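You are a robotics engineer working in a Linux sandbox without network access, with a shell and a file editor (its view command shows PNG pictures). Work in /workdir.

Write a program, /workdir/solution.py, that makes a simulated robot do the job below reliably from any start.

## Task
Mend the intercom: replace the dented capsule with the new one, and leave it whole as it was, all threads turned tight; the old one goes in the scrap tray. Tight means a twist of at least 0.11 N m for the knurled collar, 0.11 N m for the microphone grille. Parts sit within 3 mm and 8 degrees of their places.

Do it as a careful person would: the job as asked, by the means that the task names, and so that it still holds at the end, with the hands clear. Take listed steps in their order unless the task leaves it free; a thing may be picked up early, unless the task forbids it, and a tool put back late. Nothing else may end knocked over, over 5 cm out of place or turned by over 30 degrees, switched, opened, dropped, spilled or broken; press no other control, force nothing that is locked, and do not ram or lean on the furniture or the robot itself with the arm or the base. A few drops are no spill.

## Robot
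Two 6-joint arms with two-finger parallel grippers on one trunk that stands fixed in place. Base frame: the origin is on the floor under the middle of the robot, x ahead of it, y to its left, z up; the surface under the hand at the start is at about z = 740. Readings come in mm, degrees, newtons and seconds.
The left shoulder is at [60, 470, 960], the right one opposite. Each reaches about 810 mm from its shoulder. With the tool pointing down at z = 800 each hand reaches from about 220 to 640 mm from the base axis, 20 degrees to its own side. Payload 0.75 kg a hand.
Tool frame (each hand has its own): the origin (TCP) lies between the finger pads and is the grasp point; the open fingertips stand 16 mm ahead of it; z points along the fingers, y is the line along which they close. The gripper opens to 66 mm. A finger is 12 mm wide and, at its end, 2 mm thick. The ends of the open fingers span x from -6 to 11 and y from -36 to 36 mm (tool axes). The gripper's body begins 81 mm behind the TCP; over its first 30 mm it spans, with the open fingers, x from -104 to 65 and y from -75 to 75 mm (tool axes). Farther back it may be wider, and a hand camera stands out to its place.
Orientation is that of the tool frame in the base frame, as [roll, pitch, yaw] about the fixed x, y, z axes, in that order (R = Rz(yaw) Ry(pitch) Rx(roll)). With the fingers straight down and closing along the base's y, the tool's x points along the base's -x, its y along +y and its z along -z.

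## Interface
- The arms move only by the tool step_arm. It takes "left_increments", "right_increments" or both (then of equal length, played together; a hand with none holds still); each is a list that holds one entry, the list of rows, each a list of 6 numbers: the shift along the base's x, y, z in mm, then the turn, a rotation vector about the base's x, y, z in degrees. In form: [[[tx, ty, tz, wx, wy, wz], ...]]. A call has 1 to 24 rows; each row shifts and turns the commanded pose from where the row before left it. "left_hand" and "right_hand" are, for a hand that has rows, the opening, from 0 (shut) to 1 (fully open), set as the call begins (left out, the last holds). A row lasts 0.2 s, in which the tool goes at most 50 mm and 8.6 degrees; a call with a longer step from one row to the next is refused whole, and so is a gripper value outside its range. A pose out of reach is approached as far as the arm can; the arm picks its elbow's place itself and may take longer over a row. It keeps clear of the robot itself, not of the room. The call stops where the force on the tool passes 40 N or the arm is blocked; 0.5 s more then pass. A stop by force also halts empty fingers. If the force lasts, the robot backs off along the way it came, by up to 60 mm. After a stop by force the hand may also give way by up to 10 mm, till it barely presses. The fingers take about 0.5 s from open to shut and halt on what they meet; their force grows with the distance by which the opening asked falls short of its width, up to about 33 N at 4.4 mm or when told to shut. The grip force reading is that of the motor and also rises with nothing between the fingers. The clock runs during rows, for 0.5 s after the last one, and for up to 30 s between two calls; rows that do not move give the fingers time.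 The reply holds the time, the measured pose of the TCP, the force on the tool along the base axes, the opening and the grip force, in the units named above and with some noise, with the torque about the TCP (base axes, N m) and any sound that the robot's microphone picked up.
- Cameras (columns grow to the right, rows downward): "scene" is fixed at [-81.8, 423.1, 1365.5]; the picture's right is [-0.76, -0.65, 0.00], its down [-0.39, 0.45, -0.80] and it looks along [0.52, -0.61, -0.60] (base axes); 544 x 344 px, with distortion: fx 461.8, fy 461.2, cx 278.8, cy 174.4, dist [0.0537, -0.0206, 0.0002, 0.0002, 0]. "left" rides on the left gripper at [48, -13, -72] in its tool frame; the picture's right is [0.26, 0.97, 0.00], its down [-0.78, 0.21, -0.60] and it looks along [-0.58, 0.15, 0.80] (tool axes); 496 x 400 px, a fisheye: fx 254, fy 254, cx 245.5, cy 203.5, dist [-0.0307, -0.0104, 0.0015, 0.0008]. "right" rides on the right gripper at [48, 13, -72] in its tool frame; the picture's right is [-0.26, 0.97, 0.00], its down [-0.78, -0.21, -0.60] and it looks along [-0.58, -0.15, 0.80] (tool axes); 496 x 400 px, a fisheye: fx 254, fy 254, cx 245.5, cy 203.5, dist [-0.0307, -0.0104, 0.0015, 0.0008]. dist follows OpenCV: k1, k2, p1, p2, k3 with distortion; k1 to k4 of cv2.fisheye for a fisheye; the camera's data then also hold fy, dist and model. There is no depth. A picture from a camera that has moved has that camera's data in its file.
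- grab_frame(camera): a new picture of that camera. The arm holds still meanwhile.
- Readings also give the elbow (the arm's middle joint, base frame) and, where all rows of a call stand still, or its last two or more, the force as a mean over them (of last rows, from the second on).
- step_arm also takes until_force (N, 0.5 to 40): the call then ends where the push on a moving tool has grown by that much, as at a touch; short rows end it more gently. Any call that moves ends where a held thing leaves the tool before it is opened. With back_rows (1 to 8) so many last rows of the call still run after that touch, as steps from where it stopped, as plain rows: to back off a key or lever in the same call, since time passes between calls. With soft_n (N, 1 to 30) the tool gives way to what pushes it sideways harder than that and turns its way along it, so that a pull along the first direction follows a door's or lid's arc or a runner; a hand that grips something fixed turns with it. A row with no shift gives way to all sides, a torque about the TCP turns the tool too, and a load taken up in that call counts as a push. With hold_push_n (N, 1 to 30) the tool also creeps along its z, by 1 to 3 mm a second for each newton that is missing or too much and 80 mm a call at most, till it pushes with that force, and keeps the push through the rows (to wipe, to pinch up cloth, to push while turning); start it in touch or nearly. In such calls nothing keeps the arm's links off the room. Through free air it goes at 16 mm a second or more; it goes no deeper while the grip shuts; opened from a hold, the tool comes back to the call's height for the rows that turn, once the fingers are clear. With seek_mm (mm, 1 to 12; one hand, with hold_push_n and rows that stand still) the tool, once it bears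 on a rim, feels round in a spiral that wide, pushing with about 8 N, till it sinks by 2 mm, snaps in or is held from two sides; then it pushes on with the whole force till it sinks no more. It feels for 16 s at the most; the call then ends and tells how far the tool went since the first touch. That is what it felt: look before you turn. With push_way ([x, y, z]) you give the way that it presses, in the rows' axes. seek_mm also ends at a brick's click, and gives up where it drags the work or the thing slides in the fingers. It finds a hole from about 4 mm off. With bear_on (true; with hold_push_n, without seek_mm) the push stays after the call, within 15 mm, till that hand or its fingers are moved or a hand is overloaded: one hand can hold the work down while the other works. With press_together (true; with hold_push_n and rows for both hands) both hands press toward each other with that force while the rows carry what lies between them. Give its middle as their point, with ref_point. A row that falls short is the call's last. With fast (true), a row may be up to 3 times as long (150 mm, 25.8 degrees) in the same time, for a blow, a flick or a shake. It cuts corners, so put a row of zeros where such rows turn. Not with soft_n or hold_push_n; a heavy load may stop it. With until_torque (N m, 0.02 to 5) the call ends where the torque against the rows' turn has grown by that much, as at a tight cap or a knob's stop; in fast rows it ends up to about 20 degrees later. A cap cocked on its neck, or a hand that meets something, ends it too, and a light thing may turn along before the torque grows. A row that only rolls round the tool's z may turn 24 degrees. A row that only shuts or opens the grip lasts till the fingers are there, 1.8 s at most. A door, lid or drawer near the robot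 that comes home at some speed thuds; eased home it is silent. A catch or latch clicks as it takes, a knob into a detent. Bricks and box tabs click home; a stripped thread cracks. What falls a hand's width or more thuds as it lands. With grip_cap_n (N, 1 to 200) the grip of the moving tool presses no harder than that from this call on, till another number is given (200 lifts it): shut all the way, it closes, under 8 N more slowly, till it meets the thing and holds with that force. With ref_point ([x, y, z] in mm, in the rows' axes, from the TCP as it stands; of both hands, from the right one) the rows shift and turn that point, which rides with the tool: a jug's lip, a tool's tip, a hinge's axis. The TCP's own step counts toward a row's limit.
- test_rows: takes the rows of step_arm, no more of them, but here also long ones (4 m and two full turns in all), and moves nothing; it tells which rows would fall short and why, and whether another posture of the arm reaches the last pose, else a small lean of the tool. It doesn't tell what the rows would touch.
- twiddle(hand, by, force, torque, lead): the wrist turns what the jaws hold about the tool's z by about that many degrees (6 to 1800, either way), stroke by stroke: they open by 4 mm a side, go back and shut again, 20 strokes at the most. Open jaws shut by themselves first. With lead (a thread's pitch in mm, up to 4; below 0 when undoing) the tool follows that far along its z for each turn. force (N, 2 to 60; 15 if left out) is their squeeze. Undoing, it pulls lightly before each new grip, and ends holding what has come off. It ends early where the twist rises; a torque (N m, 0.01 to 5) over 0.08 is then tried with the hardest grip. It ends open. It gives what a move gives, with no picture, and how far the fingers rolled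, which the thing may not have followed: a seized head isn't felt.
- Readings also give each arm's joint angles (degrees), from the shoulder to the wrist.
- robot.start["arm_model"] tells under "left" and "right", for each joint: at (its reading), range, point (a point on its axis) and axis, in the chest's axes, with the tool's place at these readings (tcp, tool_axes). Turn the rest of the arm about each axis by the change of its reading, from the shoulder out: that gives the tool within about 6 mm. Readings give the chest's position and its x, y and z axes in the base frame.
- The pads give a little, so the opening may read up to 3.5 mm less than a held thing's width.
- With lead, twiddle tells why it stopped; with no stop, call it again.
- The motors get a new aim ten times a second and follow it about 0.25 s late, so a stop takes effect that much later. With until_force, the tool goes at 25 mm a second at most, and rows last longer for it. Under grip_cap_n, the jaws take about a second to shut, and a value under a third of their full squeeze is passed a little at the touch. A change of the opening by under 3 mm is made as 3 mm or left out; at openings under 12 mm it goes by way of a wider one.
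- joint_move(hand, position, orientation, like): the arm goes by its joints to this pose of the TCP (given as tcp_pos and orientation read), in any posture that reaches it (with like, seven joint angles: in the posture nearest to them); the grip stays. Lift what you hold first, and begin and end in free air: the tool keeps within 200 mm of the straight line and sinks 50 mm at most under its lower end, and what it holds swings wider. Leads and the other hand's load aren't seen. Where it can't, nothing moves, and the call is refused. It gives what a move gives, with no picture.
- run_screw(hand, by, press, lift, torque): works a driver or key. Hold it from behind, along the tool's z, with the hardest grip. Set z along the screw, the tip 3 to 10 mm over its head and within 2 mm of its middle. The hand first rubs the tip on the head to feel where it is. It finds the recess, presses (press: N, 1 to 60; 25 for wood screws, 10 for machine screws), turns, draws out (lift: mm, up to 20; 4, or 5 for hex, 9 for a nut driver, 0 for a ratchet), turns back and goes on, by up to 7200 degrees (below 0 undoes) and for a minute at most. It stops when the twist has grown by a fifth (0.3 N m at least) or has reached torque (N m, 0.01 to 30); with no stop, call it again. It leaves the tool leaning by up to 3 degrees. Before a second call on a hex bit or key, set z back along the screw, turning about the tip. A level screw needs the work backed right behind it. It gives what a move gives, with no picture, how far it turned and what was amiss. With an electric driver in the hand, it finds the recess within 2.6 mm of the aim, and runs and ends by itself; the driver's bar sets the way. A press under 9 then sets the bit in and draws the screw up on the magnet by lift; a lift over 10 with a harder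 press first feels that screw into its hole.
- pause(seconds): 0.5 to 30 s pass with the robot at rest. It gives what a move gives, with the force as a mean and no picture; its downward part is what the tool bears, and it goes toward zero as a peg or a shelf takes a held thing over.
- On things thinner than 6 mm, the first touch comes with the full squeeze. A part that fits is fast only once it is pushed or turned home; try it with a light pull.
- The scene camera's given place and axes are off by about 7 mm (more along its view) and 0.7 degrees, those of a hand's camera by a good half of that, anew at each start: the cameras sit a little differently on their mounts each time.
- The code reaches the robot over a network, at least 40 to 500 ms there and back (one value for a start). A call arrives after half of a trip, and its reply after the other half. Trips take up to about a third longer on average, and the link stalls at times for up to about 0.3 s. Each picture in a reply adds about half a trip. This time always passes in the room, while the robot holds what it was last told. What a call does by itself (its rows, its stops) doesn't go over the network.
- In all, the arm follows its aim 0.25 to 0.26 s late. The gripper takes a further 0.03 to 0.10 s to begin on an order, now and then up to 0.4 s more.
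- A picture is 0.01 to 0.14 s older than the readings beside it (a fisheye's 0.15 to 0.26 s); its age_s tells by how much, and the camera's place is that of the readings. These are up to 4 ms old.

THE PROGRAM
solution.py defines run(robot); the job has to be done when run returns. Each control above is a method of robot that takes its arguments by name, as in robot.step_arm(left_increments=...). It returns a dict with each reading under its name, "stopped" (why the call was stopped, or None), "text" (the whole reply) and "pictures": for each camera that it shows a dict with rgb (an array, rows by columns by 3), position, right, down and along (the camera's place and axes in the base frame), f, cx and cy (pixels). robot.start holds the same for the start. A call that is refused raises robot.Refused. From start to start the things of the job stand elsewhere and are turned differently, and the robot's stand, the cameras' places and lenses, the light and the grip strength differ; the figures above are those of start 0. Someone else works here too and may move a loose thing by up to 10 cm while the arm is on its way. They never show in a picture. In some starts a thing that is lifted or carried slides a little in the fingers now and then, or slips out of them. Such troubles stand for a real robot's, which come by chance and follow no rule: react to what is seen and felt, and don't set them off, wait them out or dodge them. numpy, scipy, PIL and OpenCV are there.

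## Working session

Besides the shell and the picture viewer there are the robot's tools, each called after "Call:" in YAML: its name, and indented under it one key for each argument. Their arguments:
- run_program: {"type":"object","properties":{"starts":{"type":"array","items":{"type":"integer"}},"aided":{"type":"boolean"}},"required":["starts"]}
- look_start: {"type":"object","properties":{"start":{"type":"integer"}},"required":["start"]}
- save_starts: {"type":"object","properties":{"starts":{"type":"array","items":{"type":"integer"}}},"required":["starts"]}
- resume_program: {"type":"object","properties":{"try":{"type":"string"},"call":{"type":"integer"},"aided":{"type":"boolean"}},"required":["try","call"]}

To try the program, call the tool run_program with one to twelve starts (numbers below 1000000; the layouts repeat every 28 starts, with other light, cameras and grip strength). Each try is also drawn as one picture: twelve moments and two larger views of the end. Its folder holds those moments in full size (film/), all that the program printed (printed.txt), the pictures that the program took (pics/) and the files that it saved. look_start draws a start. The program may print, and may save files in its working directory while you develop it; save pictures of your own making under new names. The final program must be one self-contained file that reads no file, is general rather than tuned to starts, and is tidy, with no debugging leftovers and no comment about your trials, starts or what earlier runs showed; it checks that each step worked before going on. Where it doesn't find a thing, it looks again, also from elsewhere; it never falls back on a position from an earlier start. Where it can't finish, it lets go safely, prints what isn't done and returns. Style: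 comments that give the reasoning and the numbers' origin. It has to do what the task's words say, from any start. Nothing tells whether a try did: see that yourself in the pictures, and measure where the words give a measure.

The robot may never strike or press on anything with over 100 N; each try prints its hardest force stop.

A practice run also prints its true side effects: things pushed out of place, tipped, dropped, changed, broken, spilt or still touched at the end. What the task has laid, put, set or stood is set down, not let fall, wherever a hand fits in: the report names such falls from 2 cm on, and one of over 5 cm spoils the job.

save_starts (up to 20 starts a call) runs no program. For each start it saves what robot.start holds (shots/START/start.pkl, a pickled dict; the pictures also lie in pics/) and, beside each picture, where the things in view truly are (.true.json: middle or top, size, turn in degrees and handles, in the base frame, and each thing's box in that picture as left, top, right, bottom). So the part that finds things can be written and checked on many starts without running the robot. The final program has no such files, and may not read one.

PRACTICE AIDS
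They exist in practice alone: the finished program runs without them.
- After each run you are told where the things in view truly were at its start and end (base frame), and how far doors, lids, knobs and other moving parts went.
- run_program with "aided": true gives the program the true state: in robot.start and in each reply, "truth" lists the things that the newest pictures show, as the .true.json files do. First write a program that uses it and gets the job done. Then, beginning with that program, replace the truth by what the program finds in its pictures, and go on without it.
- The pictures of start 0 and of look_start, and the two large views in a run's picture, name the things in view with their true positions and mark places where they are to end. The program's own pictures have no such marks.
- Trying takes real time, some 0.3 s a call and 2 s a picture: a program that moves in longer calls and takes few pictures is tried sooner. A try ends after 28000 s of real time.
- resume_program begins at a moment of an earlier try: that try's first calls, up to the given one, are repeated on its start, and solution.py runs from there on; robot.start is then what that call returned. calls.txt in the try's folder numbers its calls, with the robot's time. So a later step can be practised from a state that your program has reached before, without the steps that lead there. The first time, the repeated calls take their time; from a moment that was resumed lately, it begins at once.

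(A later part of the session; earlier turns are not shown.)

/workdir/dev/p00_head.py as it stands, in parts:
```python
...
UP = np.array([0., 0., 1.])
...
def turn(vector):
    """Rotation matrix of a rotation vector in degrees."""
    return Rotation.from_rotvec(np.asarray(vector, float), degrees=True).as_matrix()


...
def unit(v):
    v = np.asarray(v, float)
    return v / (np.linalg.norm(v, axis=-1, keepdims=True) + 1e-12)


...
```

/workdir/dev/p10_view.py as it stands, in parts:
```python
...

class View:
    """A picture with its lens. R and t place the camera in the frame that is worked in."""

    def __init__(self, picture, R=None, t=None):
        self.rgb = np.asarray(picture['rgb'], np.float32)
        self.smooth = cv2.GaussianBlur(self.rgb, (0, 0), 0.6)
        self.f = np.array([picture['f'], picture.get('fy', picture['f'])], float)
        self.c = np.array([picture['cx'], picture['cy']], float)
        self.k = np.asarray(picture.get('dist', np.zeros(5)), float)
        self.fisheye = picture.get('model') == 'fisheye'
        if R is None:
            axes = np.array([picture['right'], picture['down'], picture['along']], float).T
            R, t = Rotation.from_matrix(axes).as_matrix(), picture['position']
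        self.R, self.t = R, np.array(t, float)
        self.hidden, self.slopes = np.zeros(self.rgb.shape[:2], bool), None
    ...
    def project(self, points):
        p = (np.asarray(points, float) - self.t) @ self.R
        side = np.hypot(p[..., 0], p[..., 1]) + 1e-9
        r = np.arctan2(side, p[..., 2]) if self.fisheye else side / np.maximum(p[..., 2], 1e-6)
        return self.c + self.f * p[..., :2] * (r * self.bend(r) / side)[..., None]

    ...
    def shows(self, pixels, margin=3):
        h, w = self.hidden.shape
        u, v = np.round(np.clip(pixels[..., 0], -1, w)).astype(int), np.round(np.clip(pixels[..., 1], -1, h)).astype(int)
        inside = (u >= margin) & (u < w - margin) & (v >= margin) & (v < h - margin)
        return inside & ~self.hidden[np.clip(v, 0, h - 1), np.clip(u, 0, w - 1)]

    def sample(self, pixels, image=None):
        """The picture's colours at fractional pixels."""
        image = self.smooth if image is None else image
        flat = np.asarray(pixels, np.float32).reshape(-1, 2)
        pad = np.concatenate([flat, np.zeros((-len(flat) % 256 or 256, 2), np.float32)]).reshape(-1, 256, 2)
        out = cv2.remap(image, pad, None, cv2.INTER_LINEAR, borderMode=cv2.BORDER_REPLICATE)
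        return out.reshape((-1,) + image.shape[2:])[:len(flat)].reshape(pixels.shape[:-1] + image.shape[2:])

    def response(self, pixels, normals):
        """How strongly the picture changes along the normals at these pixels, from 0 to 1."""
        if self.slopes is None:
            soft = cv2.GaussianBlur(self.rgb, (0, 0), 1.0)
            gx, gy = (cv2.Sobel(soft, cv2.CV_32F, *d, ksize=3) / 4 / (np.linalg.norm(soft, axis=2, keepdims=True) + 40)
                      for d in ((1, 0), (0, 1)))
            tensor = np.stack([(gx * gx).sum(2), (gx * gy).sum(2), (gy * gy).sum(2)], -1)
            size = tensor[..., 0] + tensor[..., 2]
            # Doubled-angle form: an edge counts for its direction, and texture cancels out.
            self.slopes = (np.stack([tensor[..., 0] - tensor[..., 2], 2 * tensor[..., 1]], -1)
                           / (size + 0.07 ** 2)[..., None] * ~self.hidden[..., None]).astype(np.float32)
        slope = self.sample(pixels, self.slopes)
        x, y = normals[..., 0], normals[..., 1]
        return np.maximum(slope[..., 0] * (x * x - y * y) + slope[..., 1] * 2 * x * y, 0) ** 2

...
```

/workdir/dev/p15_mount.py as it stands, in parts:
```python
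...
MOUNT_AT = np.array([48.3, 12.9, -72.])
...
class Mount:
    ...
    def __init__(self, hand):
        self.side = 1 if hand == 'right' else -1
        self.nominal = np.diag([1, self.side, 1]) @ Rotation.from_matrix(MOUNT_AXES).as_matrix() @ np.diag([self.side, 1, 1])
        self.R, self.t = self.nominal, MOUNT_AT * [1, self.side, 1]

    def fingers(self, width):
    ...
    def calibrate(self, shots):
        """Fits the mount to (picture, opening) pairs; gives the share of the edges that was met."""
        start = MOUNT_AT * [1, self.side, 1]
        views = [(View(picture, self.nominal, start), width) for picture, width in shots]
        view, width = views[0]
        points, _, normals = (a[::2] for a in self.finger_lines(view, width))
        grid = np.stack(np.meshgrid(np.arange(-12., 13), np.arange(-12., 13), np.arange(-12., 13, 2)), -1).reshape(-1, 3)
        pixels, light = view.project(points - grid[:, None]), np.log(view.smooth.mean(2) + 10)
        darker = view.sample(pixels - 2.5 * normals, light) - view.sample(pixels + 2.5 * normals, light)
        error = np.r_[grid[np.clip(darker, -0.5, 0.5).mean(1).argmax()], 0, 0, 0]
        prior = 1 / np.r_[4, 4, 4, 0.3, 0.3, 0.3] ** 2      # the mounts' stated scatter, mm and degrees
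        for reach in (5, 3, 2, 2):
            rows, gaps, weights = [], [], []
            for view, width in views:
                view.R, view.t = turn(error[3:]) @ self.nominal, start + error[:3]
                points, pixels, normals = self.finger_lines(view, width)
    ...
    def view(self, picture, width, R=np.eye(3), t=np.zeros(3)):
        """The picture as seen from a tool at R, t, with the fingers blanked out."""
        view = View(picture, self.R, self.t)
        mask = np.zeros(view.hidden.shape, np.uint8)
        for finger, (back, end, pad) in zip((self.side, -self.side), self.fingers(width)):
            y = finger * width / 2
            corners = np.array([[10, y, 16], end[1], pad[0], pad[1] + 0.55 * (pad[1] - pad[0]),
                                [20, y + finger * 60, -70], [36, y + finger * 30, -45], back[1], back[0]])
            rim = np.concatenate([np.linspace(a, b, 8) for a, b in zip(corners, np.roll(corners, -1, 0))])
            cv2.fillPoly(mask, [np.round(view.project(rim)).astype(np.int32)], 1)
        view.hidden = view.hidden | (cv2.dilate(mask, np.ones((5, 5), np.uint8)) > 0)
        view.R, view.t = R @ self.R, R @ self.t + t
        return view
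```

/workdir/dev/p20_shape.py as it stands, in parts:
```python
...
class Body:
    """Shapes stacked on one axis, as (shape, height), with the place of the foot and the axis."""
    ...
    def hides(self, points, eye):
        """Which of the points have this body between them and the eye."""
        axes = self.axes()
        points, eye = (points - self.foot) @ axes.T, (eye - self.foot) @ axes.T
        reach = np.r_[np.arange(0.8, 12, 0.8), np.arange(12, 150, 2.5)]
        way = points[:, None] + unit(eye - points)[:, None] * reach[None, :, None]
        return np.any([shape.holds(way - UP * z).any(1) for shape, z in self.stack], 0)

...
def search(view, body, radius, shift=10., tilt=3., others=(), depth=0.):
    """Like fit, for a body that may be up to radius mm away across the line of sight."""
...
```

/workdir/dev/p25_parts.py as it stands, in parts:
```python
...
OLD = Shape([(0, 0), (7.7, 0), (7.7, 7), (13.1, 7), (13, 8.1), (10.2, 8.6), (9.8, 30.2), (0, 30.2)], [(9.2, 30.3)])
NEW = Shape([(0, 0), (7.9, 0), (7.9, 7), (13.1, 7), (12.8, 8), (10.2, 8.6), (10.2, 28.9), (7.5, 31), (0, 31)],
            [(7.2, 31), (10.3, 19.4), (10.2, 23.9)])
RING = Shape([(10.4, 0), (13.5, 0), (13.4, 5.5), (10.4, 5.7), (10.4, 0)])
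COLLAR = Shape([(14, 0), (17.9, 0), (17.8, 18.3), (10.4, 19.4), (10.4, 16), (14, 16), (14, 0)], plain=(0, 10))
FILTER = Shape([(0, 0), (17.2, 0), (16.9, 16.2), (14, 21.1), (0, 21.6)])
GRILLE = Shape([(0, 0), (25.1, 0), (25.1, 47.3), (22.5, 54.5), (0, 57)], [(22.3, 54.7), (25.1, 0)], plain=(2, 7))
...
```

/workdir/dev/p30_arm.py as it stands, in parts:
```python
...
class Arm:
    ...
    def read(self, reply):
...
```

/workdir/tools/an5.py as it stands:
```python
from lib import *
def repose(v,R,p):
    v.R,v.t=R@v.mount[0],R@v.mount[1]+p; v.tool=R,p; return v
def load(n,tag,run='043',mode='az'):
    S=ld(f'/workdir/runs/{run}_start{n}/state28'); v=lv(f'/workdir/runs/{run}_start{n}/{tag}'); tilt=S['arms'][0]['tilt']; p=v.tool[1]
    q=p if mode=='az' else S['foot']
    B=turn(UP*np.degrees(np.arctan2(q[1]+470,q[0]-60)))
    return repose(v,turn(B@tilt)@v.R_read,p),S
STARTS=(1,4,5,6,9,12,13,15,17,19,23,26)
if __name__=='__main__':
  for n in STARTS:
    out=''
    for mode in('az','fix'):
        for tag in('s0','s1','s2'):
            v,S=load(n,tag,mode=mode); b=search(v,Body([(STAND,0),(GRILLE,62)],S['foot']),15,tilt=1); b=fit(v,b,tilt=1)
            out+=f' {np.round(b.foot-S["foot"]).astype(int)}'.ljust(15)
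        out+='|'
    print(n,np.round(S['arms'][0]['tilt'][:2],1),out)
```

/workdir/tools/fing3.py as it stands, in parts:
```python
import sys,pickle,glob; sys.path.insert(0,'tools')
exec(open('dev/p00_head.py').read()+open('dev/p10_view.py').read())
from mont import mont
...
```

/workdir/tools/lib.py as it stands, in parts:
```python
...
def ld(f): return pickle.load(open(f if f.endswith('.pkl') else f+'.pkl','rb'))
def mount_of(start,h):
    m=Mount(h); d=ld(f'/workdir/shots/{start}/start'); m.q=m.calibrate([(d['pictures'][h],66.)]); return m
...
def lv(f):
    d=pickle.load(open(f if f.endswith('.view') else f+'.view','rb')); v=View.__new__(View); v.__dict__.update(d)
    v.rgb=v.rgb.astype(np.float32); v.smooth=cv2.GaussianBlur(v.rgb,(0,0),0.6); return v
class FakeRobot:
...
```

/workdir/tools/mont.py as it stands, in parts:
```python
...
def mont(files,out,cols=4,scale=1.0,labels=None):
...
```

View /workdir/pics/m1.png

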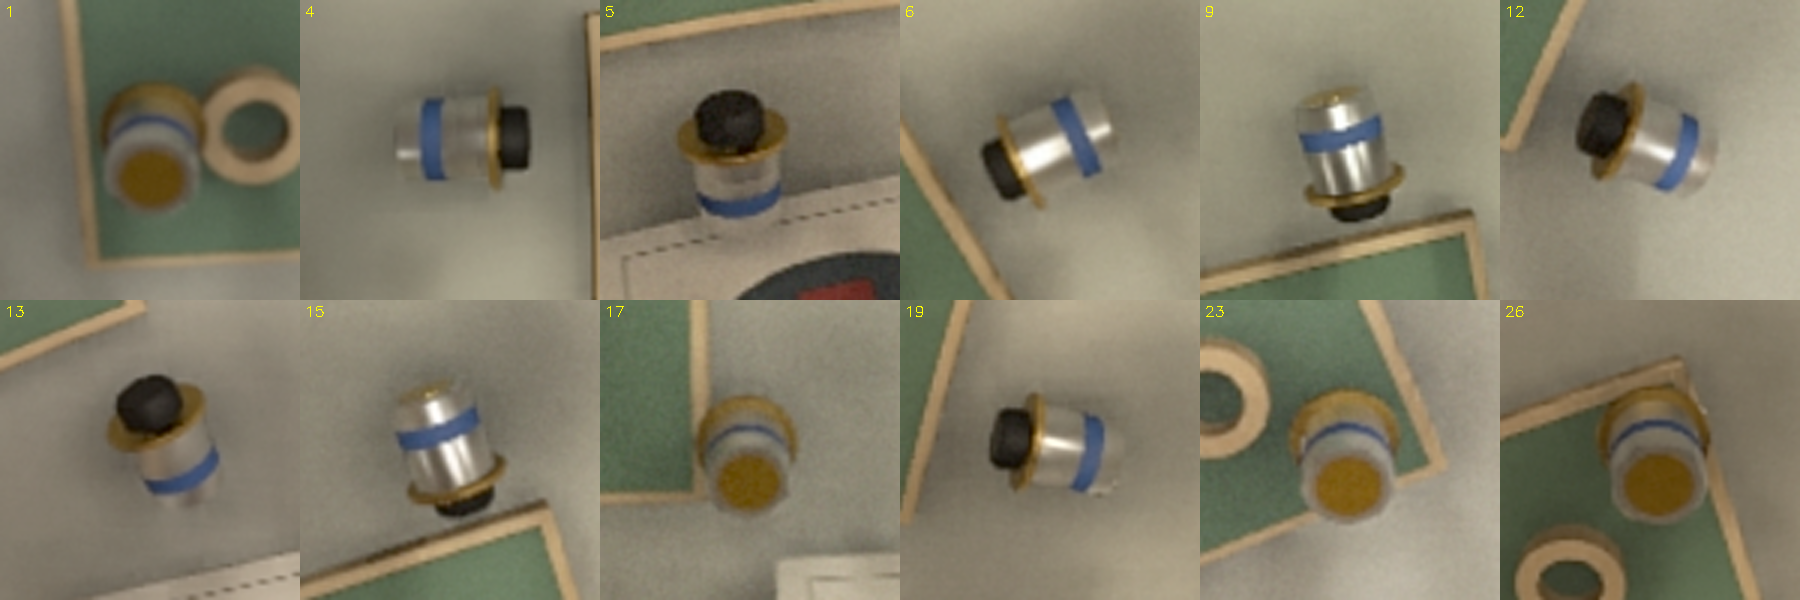

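```bash
cd /workdir; cat > tools/an7.py <<'E'
from an5 import *
def chroma(rgb):
    c=np.log(cv2.GaussianBlur(rgb,(0,0),.7)+6); return np.stack([c[...,0]-c[...,1],c[...,2]-c[...,1],c.mean(2)],-1)
def white(n):
    v=View(ld(f'/workdir/shots/{n}/start')['pictures']['right']); c=chroma(v.rgb); ok=~v.hidden; ok&=c[...,2]>np.percentile(c[...,2][ok],50); return np.median(c[ok],0)
def strip(v,b,w,a,c):
    a,c=np.array(a,float),np.array(c,float); ang=np.linspace(0,6.283,60); rz=np.concatenate([np.tile(a+(c-a)*s,(60,1)) for s in(.3,.7)]); ang=np.r_[ang,ang]
    n=unit((c-a)[::-1]*[1,-1]); A=b.axes(); P=np.c_[rz[:,0]*np.cos(ang),rz[:,0]*np.sin(ang),rz[:,1]]@A+b.foot; N=np.c_[n[0]*np.cos(ang),n[0]*np.sin(ang),0*ang+n[1]]@A
    ok=((unit(v.t-P)*N).sum(1)>.25)&~b.hides(P+.3*N,v.t)&v.shows(v.project(P))
    if ok.sum()<4: return '   -'
    s=v.sample(v.project(P[ok]),chroma(v.rgb))-w; return f'{np.median(s,0)}±{np.std(s,0)[:2]}'
if __name__=='__main__':
  for n in (1,4,5,6,9,12,13,17,23):
    v,S=load(n,'c'); T=S['T']['new capsule']; c=np.array(T['centre'],float)+S['foot']-np.r_[S['T']['intercom microphone']['centre'][:2],740]
    axes=[UP] if T['tilt']<10 else [turn(UP*y)@turn([0,98,0])@UP for y in range(0,360,15)]
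    b=max((search(v,Body(NEW,c-15.5*a,a),8,tilt=np.array([1,1,8])) for a in axes),key=lambda b:b.support); w=white(n)
    print(n,round(b.support,2),b.axis,'blue',strip(v,b,w,(10.2,19.4),(10.2,23.9)),'black',strip(v,b,w,(7.9,0),(7.9,7)),'\n      fl',strip(v,b,w,(12.8,8),(10.4,8.5)),'top',strip(v,b,w,(7,31),(0,31)),'silver',strip(v,b,w,(10.2,9),(10.2,19)))
  w=white(0)
  for run,tag,sh,c,strips in (('037','r0',[(OLD,0),(RING,9)],(429.6,-59,738.6),[((9,30.2),(0,30.2)),((10,16),(9.8,30)),((13.4,14.6),(10.4,14.7))]),('037','k0',COLLAR,(364,-149.5,738),[((17.9,0),(17.8,18.3)),((17.8,18.3),(10.4,19.4))]),('037','k1',COLLAR,(364.5,-150,739.3),[((17.9,0),(17.8,18.3)),((17.8,18.3),(10.4,19.4))]),('041','f0',FILTER,(236.6,-110.7,738.6),[((17.2,0),(16.9,16)),((14,21.1),(0,21.6))]),('041','g0',GRILLE,(300.3,-192,739.8),[((25.1,0),(25.1,47)),((22,54.5),(0,57))])):
    v=lv(f'/workdir/runs/{run}_start0/{tag}'); b=Body(sh,c); print(tag,[strip(v,b,w,*s) for s in strips])
E
cd tools; python3 an7.py
```

```text
1 0.54 [ 0. -0.  1.] blue [-0.08  0.23 -0.92]±[0.04 0.05] black    - 
      fl [ 0.2  -0.61 -1.11]±[0.08 0.2 ] top [ 0.35 -1.39 -1.44]±[0.01 0.08] silver [ 0.09 -0.25 -0.93]±[0.05 0.14]
4 0.69 [-0.15 -0.98 -0.15] blue [-0.34  0.59 -0.9 ]±[0.08 0.09] black [ 0.05 -0.08 -1.81]±[0.04 0.09] 
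      fl    - top    - silver [ 0.03  0.01 -0.54]±[0.02 0.03]
5 0.82 [ 0.98 -0.14 -0.14] blue [-0.3   0.55 -0.96]±[0.09 0.1 ] black [ 0.07 -0.09 -1.91]±[0.05 0.17] 
      fl    - top    - silver [ 0.04 -0.02 -0.42]±[0.02 0.04]
6 0.59 [-0.16  0.98 -0.14] blue [-0.29  0.56 -0.75]±[0.07 0.1 ] black [ 0.08 -0.18 -1.67]±[0.08 0.19] 
      fl [ 0.09 -0.12  0.17]±[0.04 0.11] top    - silver [ 0.01  0.01 -0.31]±[0.03 0.07]
9 0.78 [-0.99 -0.01 -0.14] blue [-0.31  0.57 -0.69]±[0.05 0.06] black [ 0.13 -0.31 -1.32]±[0.07 0.19] 
      fl [ 0.17 -0.4  -0.93]±[0.03 0.11] top    - silver [ 0.01  0.01 -0.52]±[0.02 0.05]
12 0.78 [ 0.66  0.74 -0.14] blue [-0.29  0.55 -0.66]±[0.07 0.09] black [ 0.1  -0.09 -2.17]±[0.06 0.14] 
      fl    - top    - silver [ 0.02 -0.01 -0.42]±[0.03 0.04]
13 0.68 [ 0.98  0.17 -0.14] blue [-0.3   0.56 -0.81]±[0.07 0.09] black [ 0.11 -0.08 -1.82]±[0.08 0.2 ] 
      fl    - top    - silver [ 0.05 -0.03 -0.45]±[0.04 0.04]
17 0.7 [ 0. -0.  1.] blue [-0.04  0.19 -0.92]±[0.03 0.07] black    - 
      fl [ 0.21 -0.52 -0.92]±[0.04 0.14] top [ 0.33 -1.42 -1.44]±[0.01 0.09] silver [ 0.11 -0.15 -0.69]±[0.04 0.1 ]
23 0.76 [-0. -0.  1.] blue [-0.09  0.28 -0.88]±[0.05 0.09] black    - 
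      fl [ 0.21 -0.6  -0.77]±[0.05 0.18] top [ 0.35 -1.43 -1.15]±[0.01 0.06] silver [ 0.12 -0.3  -0.54]±[0.03 0.13]
r0 ['[ 0.41 -0.5  -1.96]±[0.1  0.15]', '[ 0.64 -0.57 -1.6 ]±[0.06 0.06]', '[ 0.73 -0.55 -1.11]±[0.07 0.07]']
k0 ['   -', '[ 0.14 -0.61  0.2 ]±[0.11 0.25]']
k1 ['[ 0.27 -0.54 -1.49]±[0.02 0.06]', '[ 0.07 -0.49  0.28]±[0.12 0.26]']
f0 ['   -', '[ 0.23 -1.37 -1.03]±[0.01 0.05]']
g0 ['   -', '[-0.02  0.08  0.16]±[0.03 0.05]']
```

```bash
cd /workdir; python3 - <<'E'
f='dev/p10_view.py'; s=open(f).read()
s=s.replace('''class View:
    """A picture with its lens. R and t place the camera in the frame that is worked in."""

    def __init__(self, picture, R=None, t=None):
        self.rgb = np.asarray(picture['rgb'], np.float32)
        self.smooth = cv2.GaussianBlur(self.rgb, (0, 0), 0.6)
''','''# Hue (degrees) and full strength of each colour, measured in the plane of log(R/G) and log(B/G)
# with the grey mat as its origin. That takes out the light, the shadows and the camera's cast.
COLOURS = {'blue': (122, 0.22), 'green': (-150, 0.22), 'red': (-3, 0.7), 'orange': (-37, 0.75),
           'brown': (-52, 0.5), 'brass': (-74, 0.45), 'yellow': (-80, 1.1)}


class View:
    """A picture with its lens. R and t place the camera in the frame that is worked in."""

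    def __init__(self, picture, R=None, t=None, grey=0.):
        self.rgb = np.asarray(picture['rgb'], np.float32)
        self.smooth = cv2.GaussianBlur(self.rgb, (0, 0), 0.6)
        log = np.log(self.smooth + 6)
        self.tint = (np.dstack([log[..., 0] - log[..., 1], log[..., 2] - log[..., 1], log.mean(2)]) - grey).astype(np.float32)
        self.maps = {}
''')
s=s.replace('''    def response(self, pixels, normals):''','''    def likeness(self, colour):
        """A picture of how much each pixel has this colour, from 0 to 1."""
        if colour not in self.maps:
            u, v, light = np.moveaxis(self.tint, 2, 0)
            if colour == 'black':       # under a quarter of the mat's brightness, which no shadow reaches
                like = np.clip(2 * (-1.0 - light), 0, 1)
            elif colour == 'steel':     # has no colour of its own, but shows against the plain mat
                like = ~self.mat() * np.exp(-0.5 * (np.hypot(u, v) / 0.12) ** 2)
            else:
                hue, strength = COLOURS[colour]
                off = (np.degrees(np.arctan2(v, u)) - hue + 180) % 360 - 180
                like = np.clip(2 * np.hypot(u, v) / strength - 1, 0, 1) * np.exp(-0.5 * (off / 13) ** 2)
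            self.maps[colour] = (like * ~self.hidden).astype(np.float32)
        return self.maps[colour]

    def mat(self):
        """The pixels that show the bare mat: the largest stretch of grey without an edge in it."""
        if 'mat' not in self.maps:
            tint = cv2.GaussianBlur(self.tint, (0, 0), 1.0)
            slope = np.sqrt(sum((cv2.Sobel(tint, cv2.CV_32F, *d, ksize=3) ** 2).sum(2) for d in ((1, 0), (0, 1)))) / 8
            plain = (slope < 0.022) & (np.hypot(tint[..., 0], tint[..., 1]) < 0.14) & (tint[..., 2] > -1.3) & ~self.hidden
            # Grain leaves specks in the mat and gaps in faint edges; both are closed.
            plain = ndimage.binary_opening(ndimage.median_filter(plain, 3), np.ones((5, 5)))
            labels, _ = ndimage.label(plain)
            sizes = np.bincount(labels.ravel(), minlength=2)
            sizes[0] = 0
            self.maps['mat'] = (labels == sizes.argmax()) & plain
        return self.maps['mat']

    def response(self, pixels, normals):''')
open(f,'w').write(s)
f='dev/p15_mount.py'; s=open(f).read()
s=s.replace("""        self.R, self.t = self.nominal, MOUNT_AT * [1, self.side, 1]
""","""        self.R, self.t, self.grey = self.nominal, MOUNT_AT * [1, self.side, 1], 0.
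""")
s=s.replace("""        view = View(picture, self.R, self.t)
        mask""","""        view = View(picture, self.R, self.t, self.grey)
        mask""")
s=s.replace("""        view, width = views[0]
""","""        view, width = views[0]
        tints = view.tint[~view.hidden]     # the brighter half of the picture is nearly all mat
        self.grey = np.median(tints[tints[:, 2] > np.median(tints[:, 2])], 0)
""")
open(f,'w').write(s)
f='tools/lib.py'; s=open(f).read()
s=s.replace("v.smooth=cv2.GaussianBlur(v.rgb,(0,0),0.6); return v","""v.smooth=cv2.GaussianBlur(v.rgb,(0,0),0.6); v.maps={}
    if 'grey' not in d:
        n=int(f.split('_start')[1].split('/')[0])
        if n not in GREY: GREY[n]=mount_of(n,'right').grey
        v.grey=GREY[n]
    log=np.log(v.smooth+6); v.tint=(np.dstack([log[...,0]-log[...,1],log[...,2]-log[...,1],log.mean(2)])-v.grey).astype(np.float32)
    return v
GREY={}""")
open(f,'w').write(s)
E
cat > tools/an8.py <<'E'
from an5 import *
ims=[];lab=[]
for n,tag in ((1,'s0'),(4,'s1'),(5,'s0'),(6,'s2'),(9,'s1'),(12,'s0'),(13,'s1'),(15,'s2'),(17,'s1'),(19,'s0'),(23,'s1'),(26,'s2')):
    v,S=load(n,tag); im=v.rgb[:,:,::-1].copy(); m=v.mat(); im[m]=im[m]*.6+[0,0,90]; ims.append(cv2.resize(im.astype('uint8'),None,fx=.8,fy=.8,interpolation=cv2.INTER_AREA)); lab.append(f'{n}{tag}')
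os.remove('/workdir/pics/m1.png'); mont(ims,'/workdir/pics/m1.png',4,labels=lab)
E
cd tools; python3 an8.py
```

```text
(no output)
```

View /workdir/pics/m1.png

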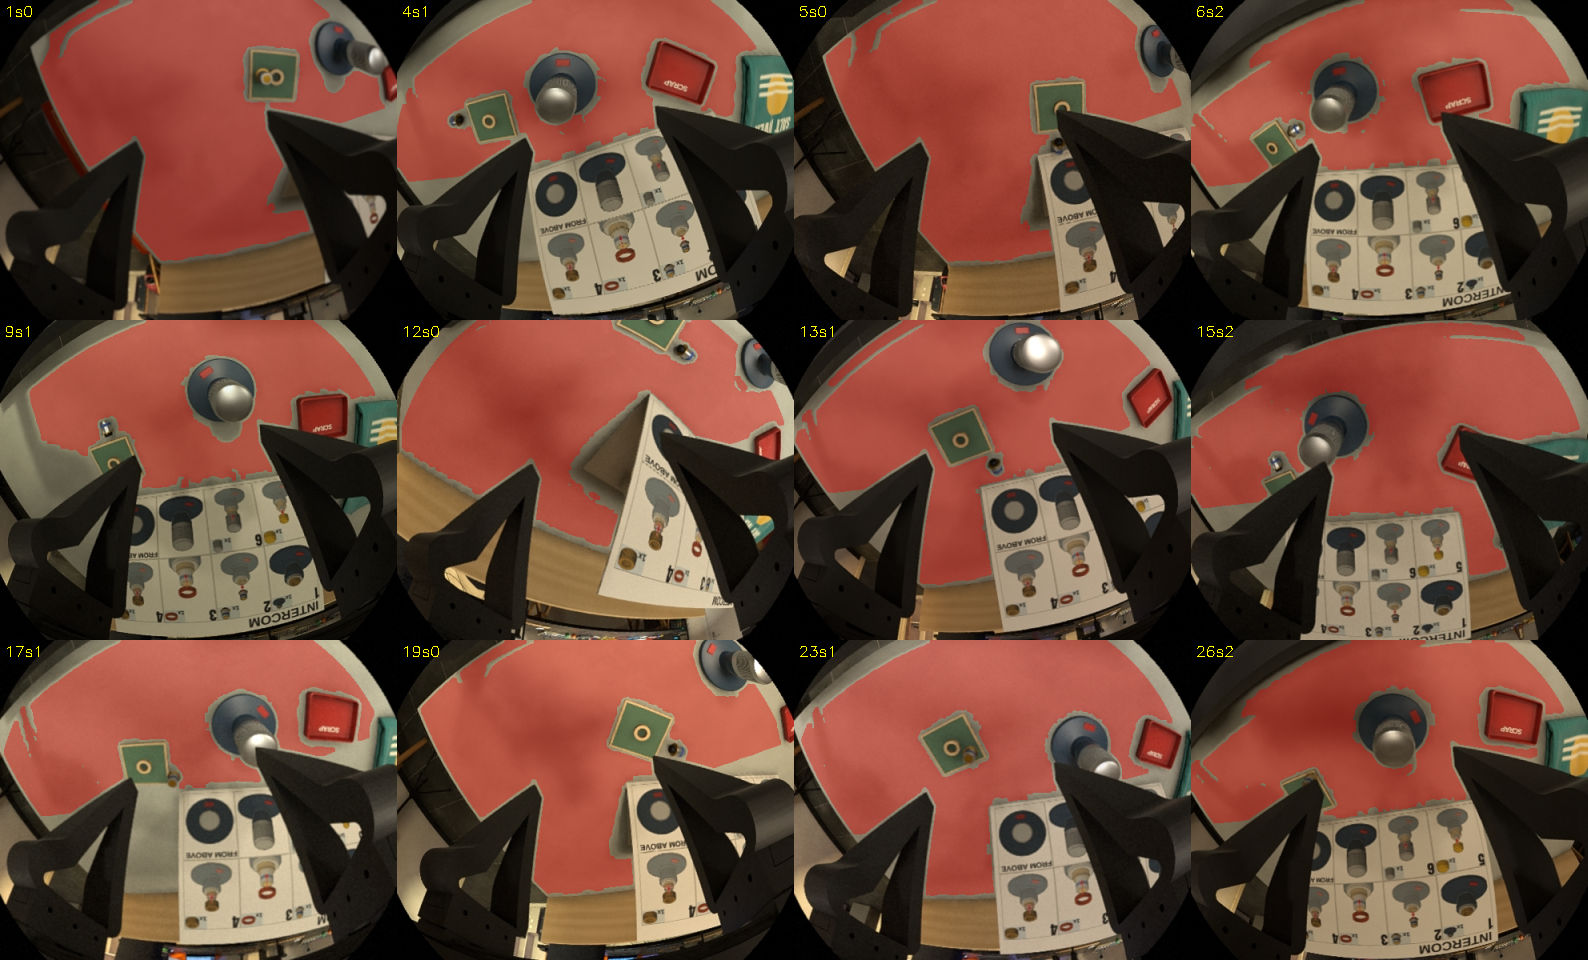

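```bash
cd /workdir && ls dev tools && wc -l dev/*.py && cat dev/p00_head.py dev/p10_view.py dev/p15_mount.py
```

```text
dev:
e1.py
e2.py
e3.py
e4.py
e5.py
e6.py
e7.py
e8.py
e9.py
lib0.py
lib1.py
p00_head.py
p10_view.py
p15_mount.py
p20_shape.py
p25_parts.py
p30_arm.py
x1.py
x10.py
x11.py
x12.py
x13.py
x14.py
x2.py
x3.py
x4.py
x5.py
x6.py
x7.py
x8.py
x9.py
xlib.py

tools:
an1.py
an2.py
an3.py
an4.py
an5.py
an6.py
an7.py
an8.py
cam.py
fing.pkl
fing.py
fing2.py
fing3.py
kin.py
lib.py
mk.py
mont.py
pr.sh
prof.py
t1.py
t10.py
t2.py
t3.py
t4.py
t5.py
t6.py
t7.py
t8.py
t9.py
   24 dev/e1.py
   15 dev/e2.py
   11 dev/e3.py
   25 dev/e4.py
   19 dev/e5.py
   26 dev/e6.py
   22 dev/e7.py
   18 dev/e8.py
   25 dev/e9.py
   56 dev/lib0.py
   36 dev/lib1.py
   46 dev/p00_head.py
  140 dev/p10_view.py
   91 dev/p15_mount.py
  179 dev/p20_shape.py
   17 dev/p25_parts.py
  222 dev/p30_arm.py
   24 dev/x1.py
   20 dev/x10.py
   15 dev/x11.py
   13 dev/x12.py
   10 dev/x13.py
   24 dev/x14.py
   18 dev/x2.py
   23 dev/x3.py
   21 dev/x4.py
   19 dev/x5.py
   24 dev/x6.py
   18 dev/x7.py
   17 dev/x8.py
   10 dev/x9.py
   84 dev/xlib.py
 1312 total
import numpy as np
import cv2
from scipy import ndimage
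from scipy.optimize import least_squares
from scipy.spatial.transform import Rotation

UP = np.array([0., 0., 1.])
DOWN = np.diag([-1., 1., -1.])      # tool axes with the fingers straight down


def turn(vector):
    """Rotation matrix of a rotation vector in degrees."""
    return Rotation.from_rotvec(np.asarray(vector, float), degrees=True).as_matrix()


def turn_of(matrix):
    """Rotation vector, in degrees, of a rotation matrix."""
    return Rotation.from_matrix(matrix).as_rotvec(degrees=True)


def norm(v):
    return float(np.linalg.norm(v))


def unit(v):
    v = np.asarray(v, float)
    return v / (np.linalg.norm(v, axis=-1, keepdims=True) + 1e-12)


def swing(a, b):
    """The smallest rotation that takes direction a to direction b."""
    a, b = unit(a), unit(b)
    axis = np.cross(a, b)
    return turn(unit(axis) * np.degrees(np.arctan2(norm(axis), a @ b)))


def angle(a, b):
    return float(np.degrees(np.arccos(np.clip(unit(a) @ unit(b), -1, 1))))


def across(axis):
    """Two unit vectors that are square to the axis and to each other."""
    u = unit(np.cross(axis, [0, 1, 0] if abs(axis[1]) < 0.8 else [1, 0, 0]))
    return u, np.cross(axis, u)


# ---------------------------------------------------------------- pictures

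# Hue (degrees) and full strength of each colour, measured in the plane of log(R/G) and log(B/G)
# with the grey mat as its origin. That takes out the light, the shadows and the camera's cast.
COLOURS = {'blue': (122, 0.22), 'green': (-150, 0.22), 'red': (-3, 0.7), 'orange': (-37, 0.75),
           'brown': (-52, 0.5), 'brass': (-74, 0.45), 'yellow': (-80, 1.1)}


class View:
    """A picture with its lens. R and t place the camera in the frame that is worked in."""

    def __init__(self, picture, R=None, t=None, grey=0.):
        self.rgb = np.asarray(picture['rgb'], np.float32)
        self.smooth = cv2.GaussianBlur(self.rgb, (0, 0), 0.6)
        log = np.log(self.smooth + 6)
        self.tint = (np.dstack([log[..., 0] - log[..., 1], log[..., 2] - log[..., 1], log.mean(2)]) - grey).astype(np.float32)
        self.maps = {}
        self.f = np.array([picture['f'], picture.get('fy', picture['f'])], float)
        self.c = np.array([picture['cx'], picture['cy']], float)
        self.k = np.asarray(picture.get('dist', np.zeros(5)), float)
        self.fisheye = picture.get('model') == 'fisheye'
        if R is None:
            axes = np.array([picture['right'], picture['down'], picture['along']], float).T
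            R, t = Rotation.from_matrix(axes).as_matrix(), picture['position']
        self.R, self.t = R, np.array(t, float)
        self.hidden, self.slopes = np.zeros(self.rgb.shape[:2], bool), None
        if self.fisheye:
            # The lens's image circle ends about 255 px from the centre.
            v, u = np.indices(self.hidden.shape)
            self.hidden = np.hypot(u - self.c[0], v - self.c[1]) > 250

    def bend(self, r):
        """The lens's radial factor (the scene lens's tangential terms are below 0.1 px)."""
        k, s = self.k, r * r
        if self.fisheye:
            return 1 + s * (k[0] + s * (k[1] + s * (k[2] + s * k[3])))
        s = np.minimum(s, 1.5)
        return 1 + s * (k[0] + s * (k[1] + s * k[4]))

    def project(self, points):
        p = (np.asarray(points, float) - self.t) @ self.R
        side = np.hypot(p[..., 0], p[..., 1]) + 1e-9
        r = np.arctan2(side, p[..., 2]) if self.fisheye else side / np.maximum(p[..., 2], 1e-6)
        return self.c + self.f * p[..., :2] * (r * self.bend(r) / side)[..., None]

    def rays(self, pixels):
        p = (np.asarray(pixels, float) - self.c) / self.f
        side = np.hypot(p[..., 0], p[..., 1]) + 1e-9
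        r = side
        for _ in range(8):
            r = side / self.bend(r)
        off = r if self.fisheye else np.arctan(r)
        return np.concatenate([p * (np.sin(off) / side)[..., None], np.cos(off)[..., None]], -1) @ self.R.T

    def on_plane(self, pixels, point, normal=UP):
        """Where the pixels' rays meet a plane."""
        rays = self.rays(pixels)
        return self.t + rays * ((point - self.t) @ normal / (rays @ normal))[..., None]

    def shows(self, pixels, margin=3):
        h, w = self.hidden.shape
        u, v = np.round(np.clip(pixels[..., 0], -1, w)).astype(int), np.round(np.clip(pixels[..., 1], -1, h)).astype(int)
        inside = (u >= margin) & (u < w - margin) & (v >= margin) & (v < h - margin)
        return inside & ~self.hidden[np.clip(v, 0, h - 1), np.clip(u, 0, w - 1)]

    def sample(self, pixels, image=None):
        """The picture's colours at fractional pixels."""
        image = self.smooth if image is None else image
        flat = np.asarray(pixels, np.float32).reshape(-1, 2)
        pad = np.concatenate([flat, np.zeros((-len(flat) % 256 or 256, 2), np.float32)]).reshape(-1, 256, 2)
        out = cv2.remap(image, pad, None, cv2.INTER_LINEAR, borderMode=cv2.BORDER_REPLICATE)
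        return out.reshape((-1,) + image.shape[2:])[:len(flat)].reshape(pixels.shape[:-1] + image.shape[2:])

    def likeness(self, colour):
        """A picture of how much each pixel has this colour, from 0 to 1."""
        if colour not in self.maps:
            u, v, light = np.moveaxis(self.tint, 2, 0)
            if colour == 'black':       # under a quarter of the mat's brightness, which no shadow reaches
                like = np.clip(2 * (-1.0 - light), 0, 1)
            elif colour == 'steel':     # has no colour of its own, but shows against the plain mat
                like = ~self.mat() * np.exp(-0.5 * (np.hypot(u, v) / 0.12) ** 2)
            else:
                hue, strength = COLOURS[colour]
                off = (np.degrees(np.arctan2(v, u)) - hue + 180) % 360 - 180
                like = np.clip(2 * np.hypot(u, v) / strength - 1, 0, 1) * np.exp(-0.5 * (off / 13) ** 2)
            self.maps[colour] = (like * ~self.hidden).astype(np.float32)
        return self.maps[colour]

    def mat(self):
        """The pixels that show the bare mat: the largest stretch of grey without an edge in it."""
        if 'mat' not in self.maps:
            tint = cv2.GaussianBlur(self.tint, (0, 0), 1.0)
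            slope = np.sqrt(sum((cv2.Sobel(tint, cv2.CV_32F, *d, ksize=3) ** 2).sum(2) for d in ((1, 0), (0, 1)))) / 8
            plain = (slope < 0.022) & (np.hypot(tint[..., 0], tint[..., 1]) < 0.14) & (tint[..., 2] > -1.3) & ~self.hidden
            # Grain leaves specks in the mat and gaps in faint edges; both are closed.
            plain = ndimage.binary_opening(ndimage.median_filter(plain, 3), np.ones((5, 5)))
            labels, _ = ndimage.label(plain)
            sizes = np.bincount(labels.ravel(), minlength=2)
            sizes[0] = 0
            self.maps['mat'] = (labels == sizes.argmax()) & plain
        return self.maps['mat']

    def response(self, pixels, normals):
        """How strongly the picture changes along the normals at these pixels, from 0 to 1."""
        if self.slopes is None:
            soft = cv2.GaussianBlur(self.rgb, (0, 0), 1.0)
            gx, gy = (cv2.Sobel(soft, cv2.CV_32F, *d, ksize=3) / 4 / (np.linalg.norm(soft, axis=2, keepdims=True) + 40)
                      for d in ((1, 0), (0, 1)))
            tensor = np.stack([(gx * gx).sum(2), (gx * gy).sum(2), (gy * gy).sum(2)], -1)
            size = tensor[..., 0] + tensor[..., 2]
            # Doubled-angle form: an edge counts for its direction, and texture cancels out.
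            self.slopes = (np.stack([tensor[..., 0] - tensor[..., 2], 2 * tensor[..., 1]], -1)
                           / (size + 0.07 ** 2)[..., None] * ~self.hidden[..., None]).astype(np.float32)
        slope = self.sample(pixels, self.slopes)
        x, y = normals[..., 0], normals[..., 1]
        return np.maximum(slope[..., 0] * (x * x - y * y) + slope[..., 1] * 2 * x * y, 0) ** 2

    def edges(self, pixels, normals, reach, sign=0):
        """Searches each normal for the clearest colour step; gives its offset (px) and contrast.

        sign +1 takes only steps that brighten along the normal, -1 only those that darken.
        """
        steps = np.arange(-reach - 1.5, reach + 1.51, 0.5)
        along = normals[:, ::-1] * [1, -1]
        line = pixels[:, None] + steps[None, :, None] * normals[:, None]
        colour = sum(self.sample(line + k * along[:, None]) for k in (-1, 0, 1)) / 3
        step = colour[:, 4:] - colour[:, :-4]
        size = np.linalg.norm(step, axis=2)
        # Contrast is counted against the local brightness, so that edges in shadow count too.
        contrast = size / (np.linalg.norm(colour[:, 2:-2], axis=2) + 40)
        contrast = contrast * np.where(sign * np.ones(len(pixels))[:, None].T * step.sum(2).T < 0, 0, 1).T
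        offsets = steps[2:-2]
        peak = (size[:, 1:-1] >= size[:, :-2]) & (size[:, 1:-1] > size[:, 2:])
        score = np.sqrt(contrast[:, 1:-1]) * peak * np.exp(-0.5 * (offsets[1:-1] / (0.8 * reach)) ** 2)
        i, best = np.arange(len(pixels)), score.argmax(1) + 1
        before, here, after = size[i, best - 1], size[i, best], size[i, best + 1]
        fine = 0.25 * (before - after) / np.minimum(before - 2 * here + after, -1e-6)
        return offsets[best] + np.clip(fine, -0.5, 0.5), contrast[i, best] * (score.max(1) > 0)


# ---------------------------------------------------------------- the hand cameras

# The right camera's nominal place and axes in the tool frame; the left one is its mirror image.
MOUNT_AT = np.array([48.3, 12.9, -72.])
MOUNT_AXES = np.array([[-0.2559, -0.7758, -0.5768], [0.9667, -0.2052, -0.1528], [0.0002, -0.5967, 0.8025]])
# Three straight edges of each finger (back, end, pad) as the hand's own camera sees them, measured
# in its pictures: two points each, in tool axes, y counted outward from the pad. The finger on the
# camera's side comes first.
FINGER_EDGES = np.array([
    [[[8.16, 2.04, 15.11], [15.07, 17.0, -19.51]],
     [[6.75, -0.04, 15.93], [1.69, -0.14, 15.64]],
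     [[-2.47, 0.06, 13.91], [-22.38, 5.5, -40.67]]],
    [[[8.14, 2.3, 14.75], [15.21, 16.83, -19.69]],
     [[6.77, -0.01, 15.9], [1.71, -0.12, 15.67]],
     [[-2.51, 0.12, 13.83], [-22.6, 5.9, -40.62]]]])


class Mount:
    """Where a hand's camera truly sits on its gripper; its own fingers serve as the gauge."""

    def __init__(self, hand):
        self.side = 1 if hand == 'right' else -1
        self.nominal = np.diag([1, self.side, 1]) @ Rotation.from_matrix(MOUNT_AXES).as_matrix() @ np.diag([self.side, 1, 1])
        self.R, self.t, self.grey = self.nominal, MOUNT_AT * [1, self.side, 1], 0.

    def fingers(self, width):
        """The ends of the six finger edges at this opening."""
        ends = FINGER_EDGES.copy()
        ends[..., 1] = (ends[..., 1] + width / 2) * np.array([1, -1])[:, None, None] * self.side
        return ends

    def finger_lines(self, view, width):
        points, tangents = [], []
        for finger, ends in zip((self.side, -self.side), self.fingers(width)):
            for (a, b), count in zip(ends, (25, 6, 40)):
                points.append(a + (b - a) * np.linspace(0, 1, count)[:, None])
                tangents.append(np.tile(finger * unit(b - a), (count, 1)))
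        points = np.concatenate(points)
        pixels = view.project(points)
        normals = unit(view.project(points + 0.1 * np.concatenate(tangents)) - pixels)[:, ::-1] * [1, -1]
        inward = np.tile(np.repeat([-1, 1, 1], (25, 6, 40)), 2)
        return points, pixels, normals * inward[:, None]

    def calibrate(self, shots):
        """Fits the mount to (picture, opening) pairs; gives the share of the edges that was met."""
        start = MOUNT_AT * [1, self.side, 1]
        views = [(View(picture, self.nominal, start), width) for picture, width in shots]
        view, width = views[0]
        tints = view.tint[~view.hidden]     # the brighter half of the picture is nearly all mat
        self.grey = np.median(tints[tints[:, 2] > np.median(tints[:, 2])], 0)
        points, _, normals = (a[::2] for a in self.finger_lines(view, width))
        grid = np.stack(np.meshgrid(np.arange(-12., 13), np.arange(-12., 13), np.arange(-12., 13, 2)), -1).reshape(-1, 3)
        pixels, light = view.project(points - grid[:, None]), np.log(view.smooth.mean(2) + 10)
        darker = view.sample(pixels - 2.5 * normals, light) - view.sample(pixels + 2.5 * normals, light)
        error = np.r_[grid[np.clip(darker, -0.5, 0.5).mean(1).argmax()], 0, 0, 0]
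        prior = 1 / np.r_[4, 4, 4, 0.3, 0.3, 0.3] ** 2      # the mounts' stated scatter, mm and degrees
        for reach in (5, 3, 2, 2):
            rows, gaps, weights = [], [], []
            for view, width in views:
                view.R, view.t = turn(error[3:]) @ self.nominal, start + error[:3]
                points, pixels, normals = self.finger_lines(view, width)
                gap, contrast = view.edges(pixels, normals, reach, -1)
                moves = list(np.eye(3)) + [np.cross(a, points - view.t) * np.pi / 180 for a in np.eye(3)]
                rows.append(np.stack([((view.project(points - 0.05 * m) - pixels) * normals).sum(1) / 0.05
                                      for m in moves], 1))
                gaps.append(gap)
                weights.append((contrast > 0.25) & view.shows(pixels))
            A, gap, weight = np.concatenate(rows), np.concatenate(gaps), np.concatenate(weights)
            change = np.zeros(6)
            for scale in np.geomspace(0.5 * reach, 0.15 * reach, 5):
                w = 0.5 * weight / (1 + ((gap - A @ change) / scale) ** 2)
                change = np.linalg.solve(A.T @ (A * w[:, None]) + np.diag(prior), A.T @ (w * gap) - prior * error)
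            error = error + change
        self.R, self.t = turn(error[3:]) @ self.nominal, start + error[:3]
        return float(np.mean(weight & (np.abs(gap - A @ change) < 0.6)))

    def view(self, picture, width, R=np.eye(3), t=np.zeros(3)):
        """The picture as seen from a tool at R, t, with the fingers blanked out."""
        view = View(picture, self.R, self.t, self.grey)
        mask = np.zeros(view.hidden.shape, np.uint8)
        for finger, (back, end, pad) in zip((self.side, -self.side), self.fingers(width)):
            y = finger * width / 2
            corners = np.array([[10, y, 16], end[1], pad[0], pad[1] + 0.55 * (pad[1] - pad[0]),
                                [20, y + finger * 60, -70], [36, y + finger * 30, -45], back[1], back[0]])
            rim = np.concatenate([np.linspace(a, b, 8) for a, b in zip(corners, np.roll(corners, -1, 0))])
            cv2.fillPoly(mask, [np.round(view.project(rim)).astype(np.int32)], 1)
        view.hidden = view.hidden | (cv2.dilate(mask, np.ones((5, 5), np.uint8)) > 0)
        view.R, view.t = R @ self.R, R @ self.t + t
        return view
```

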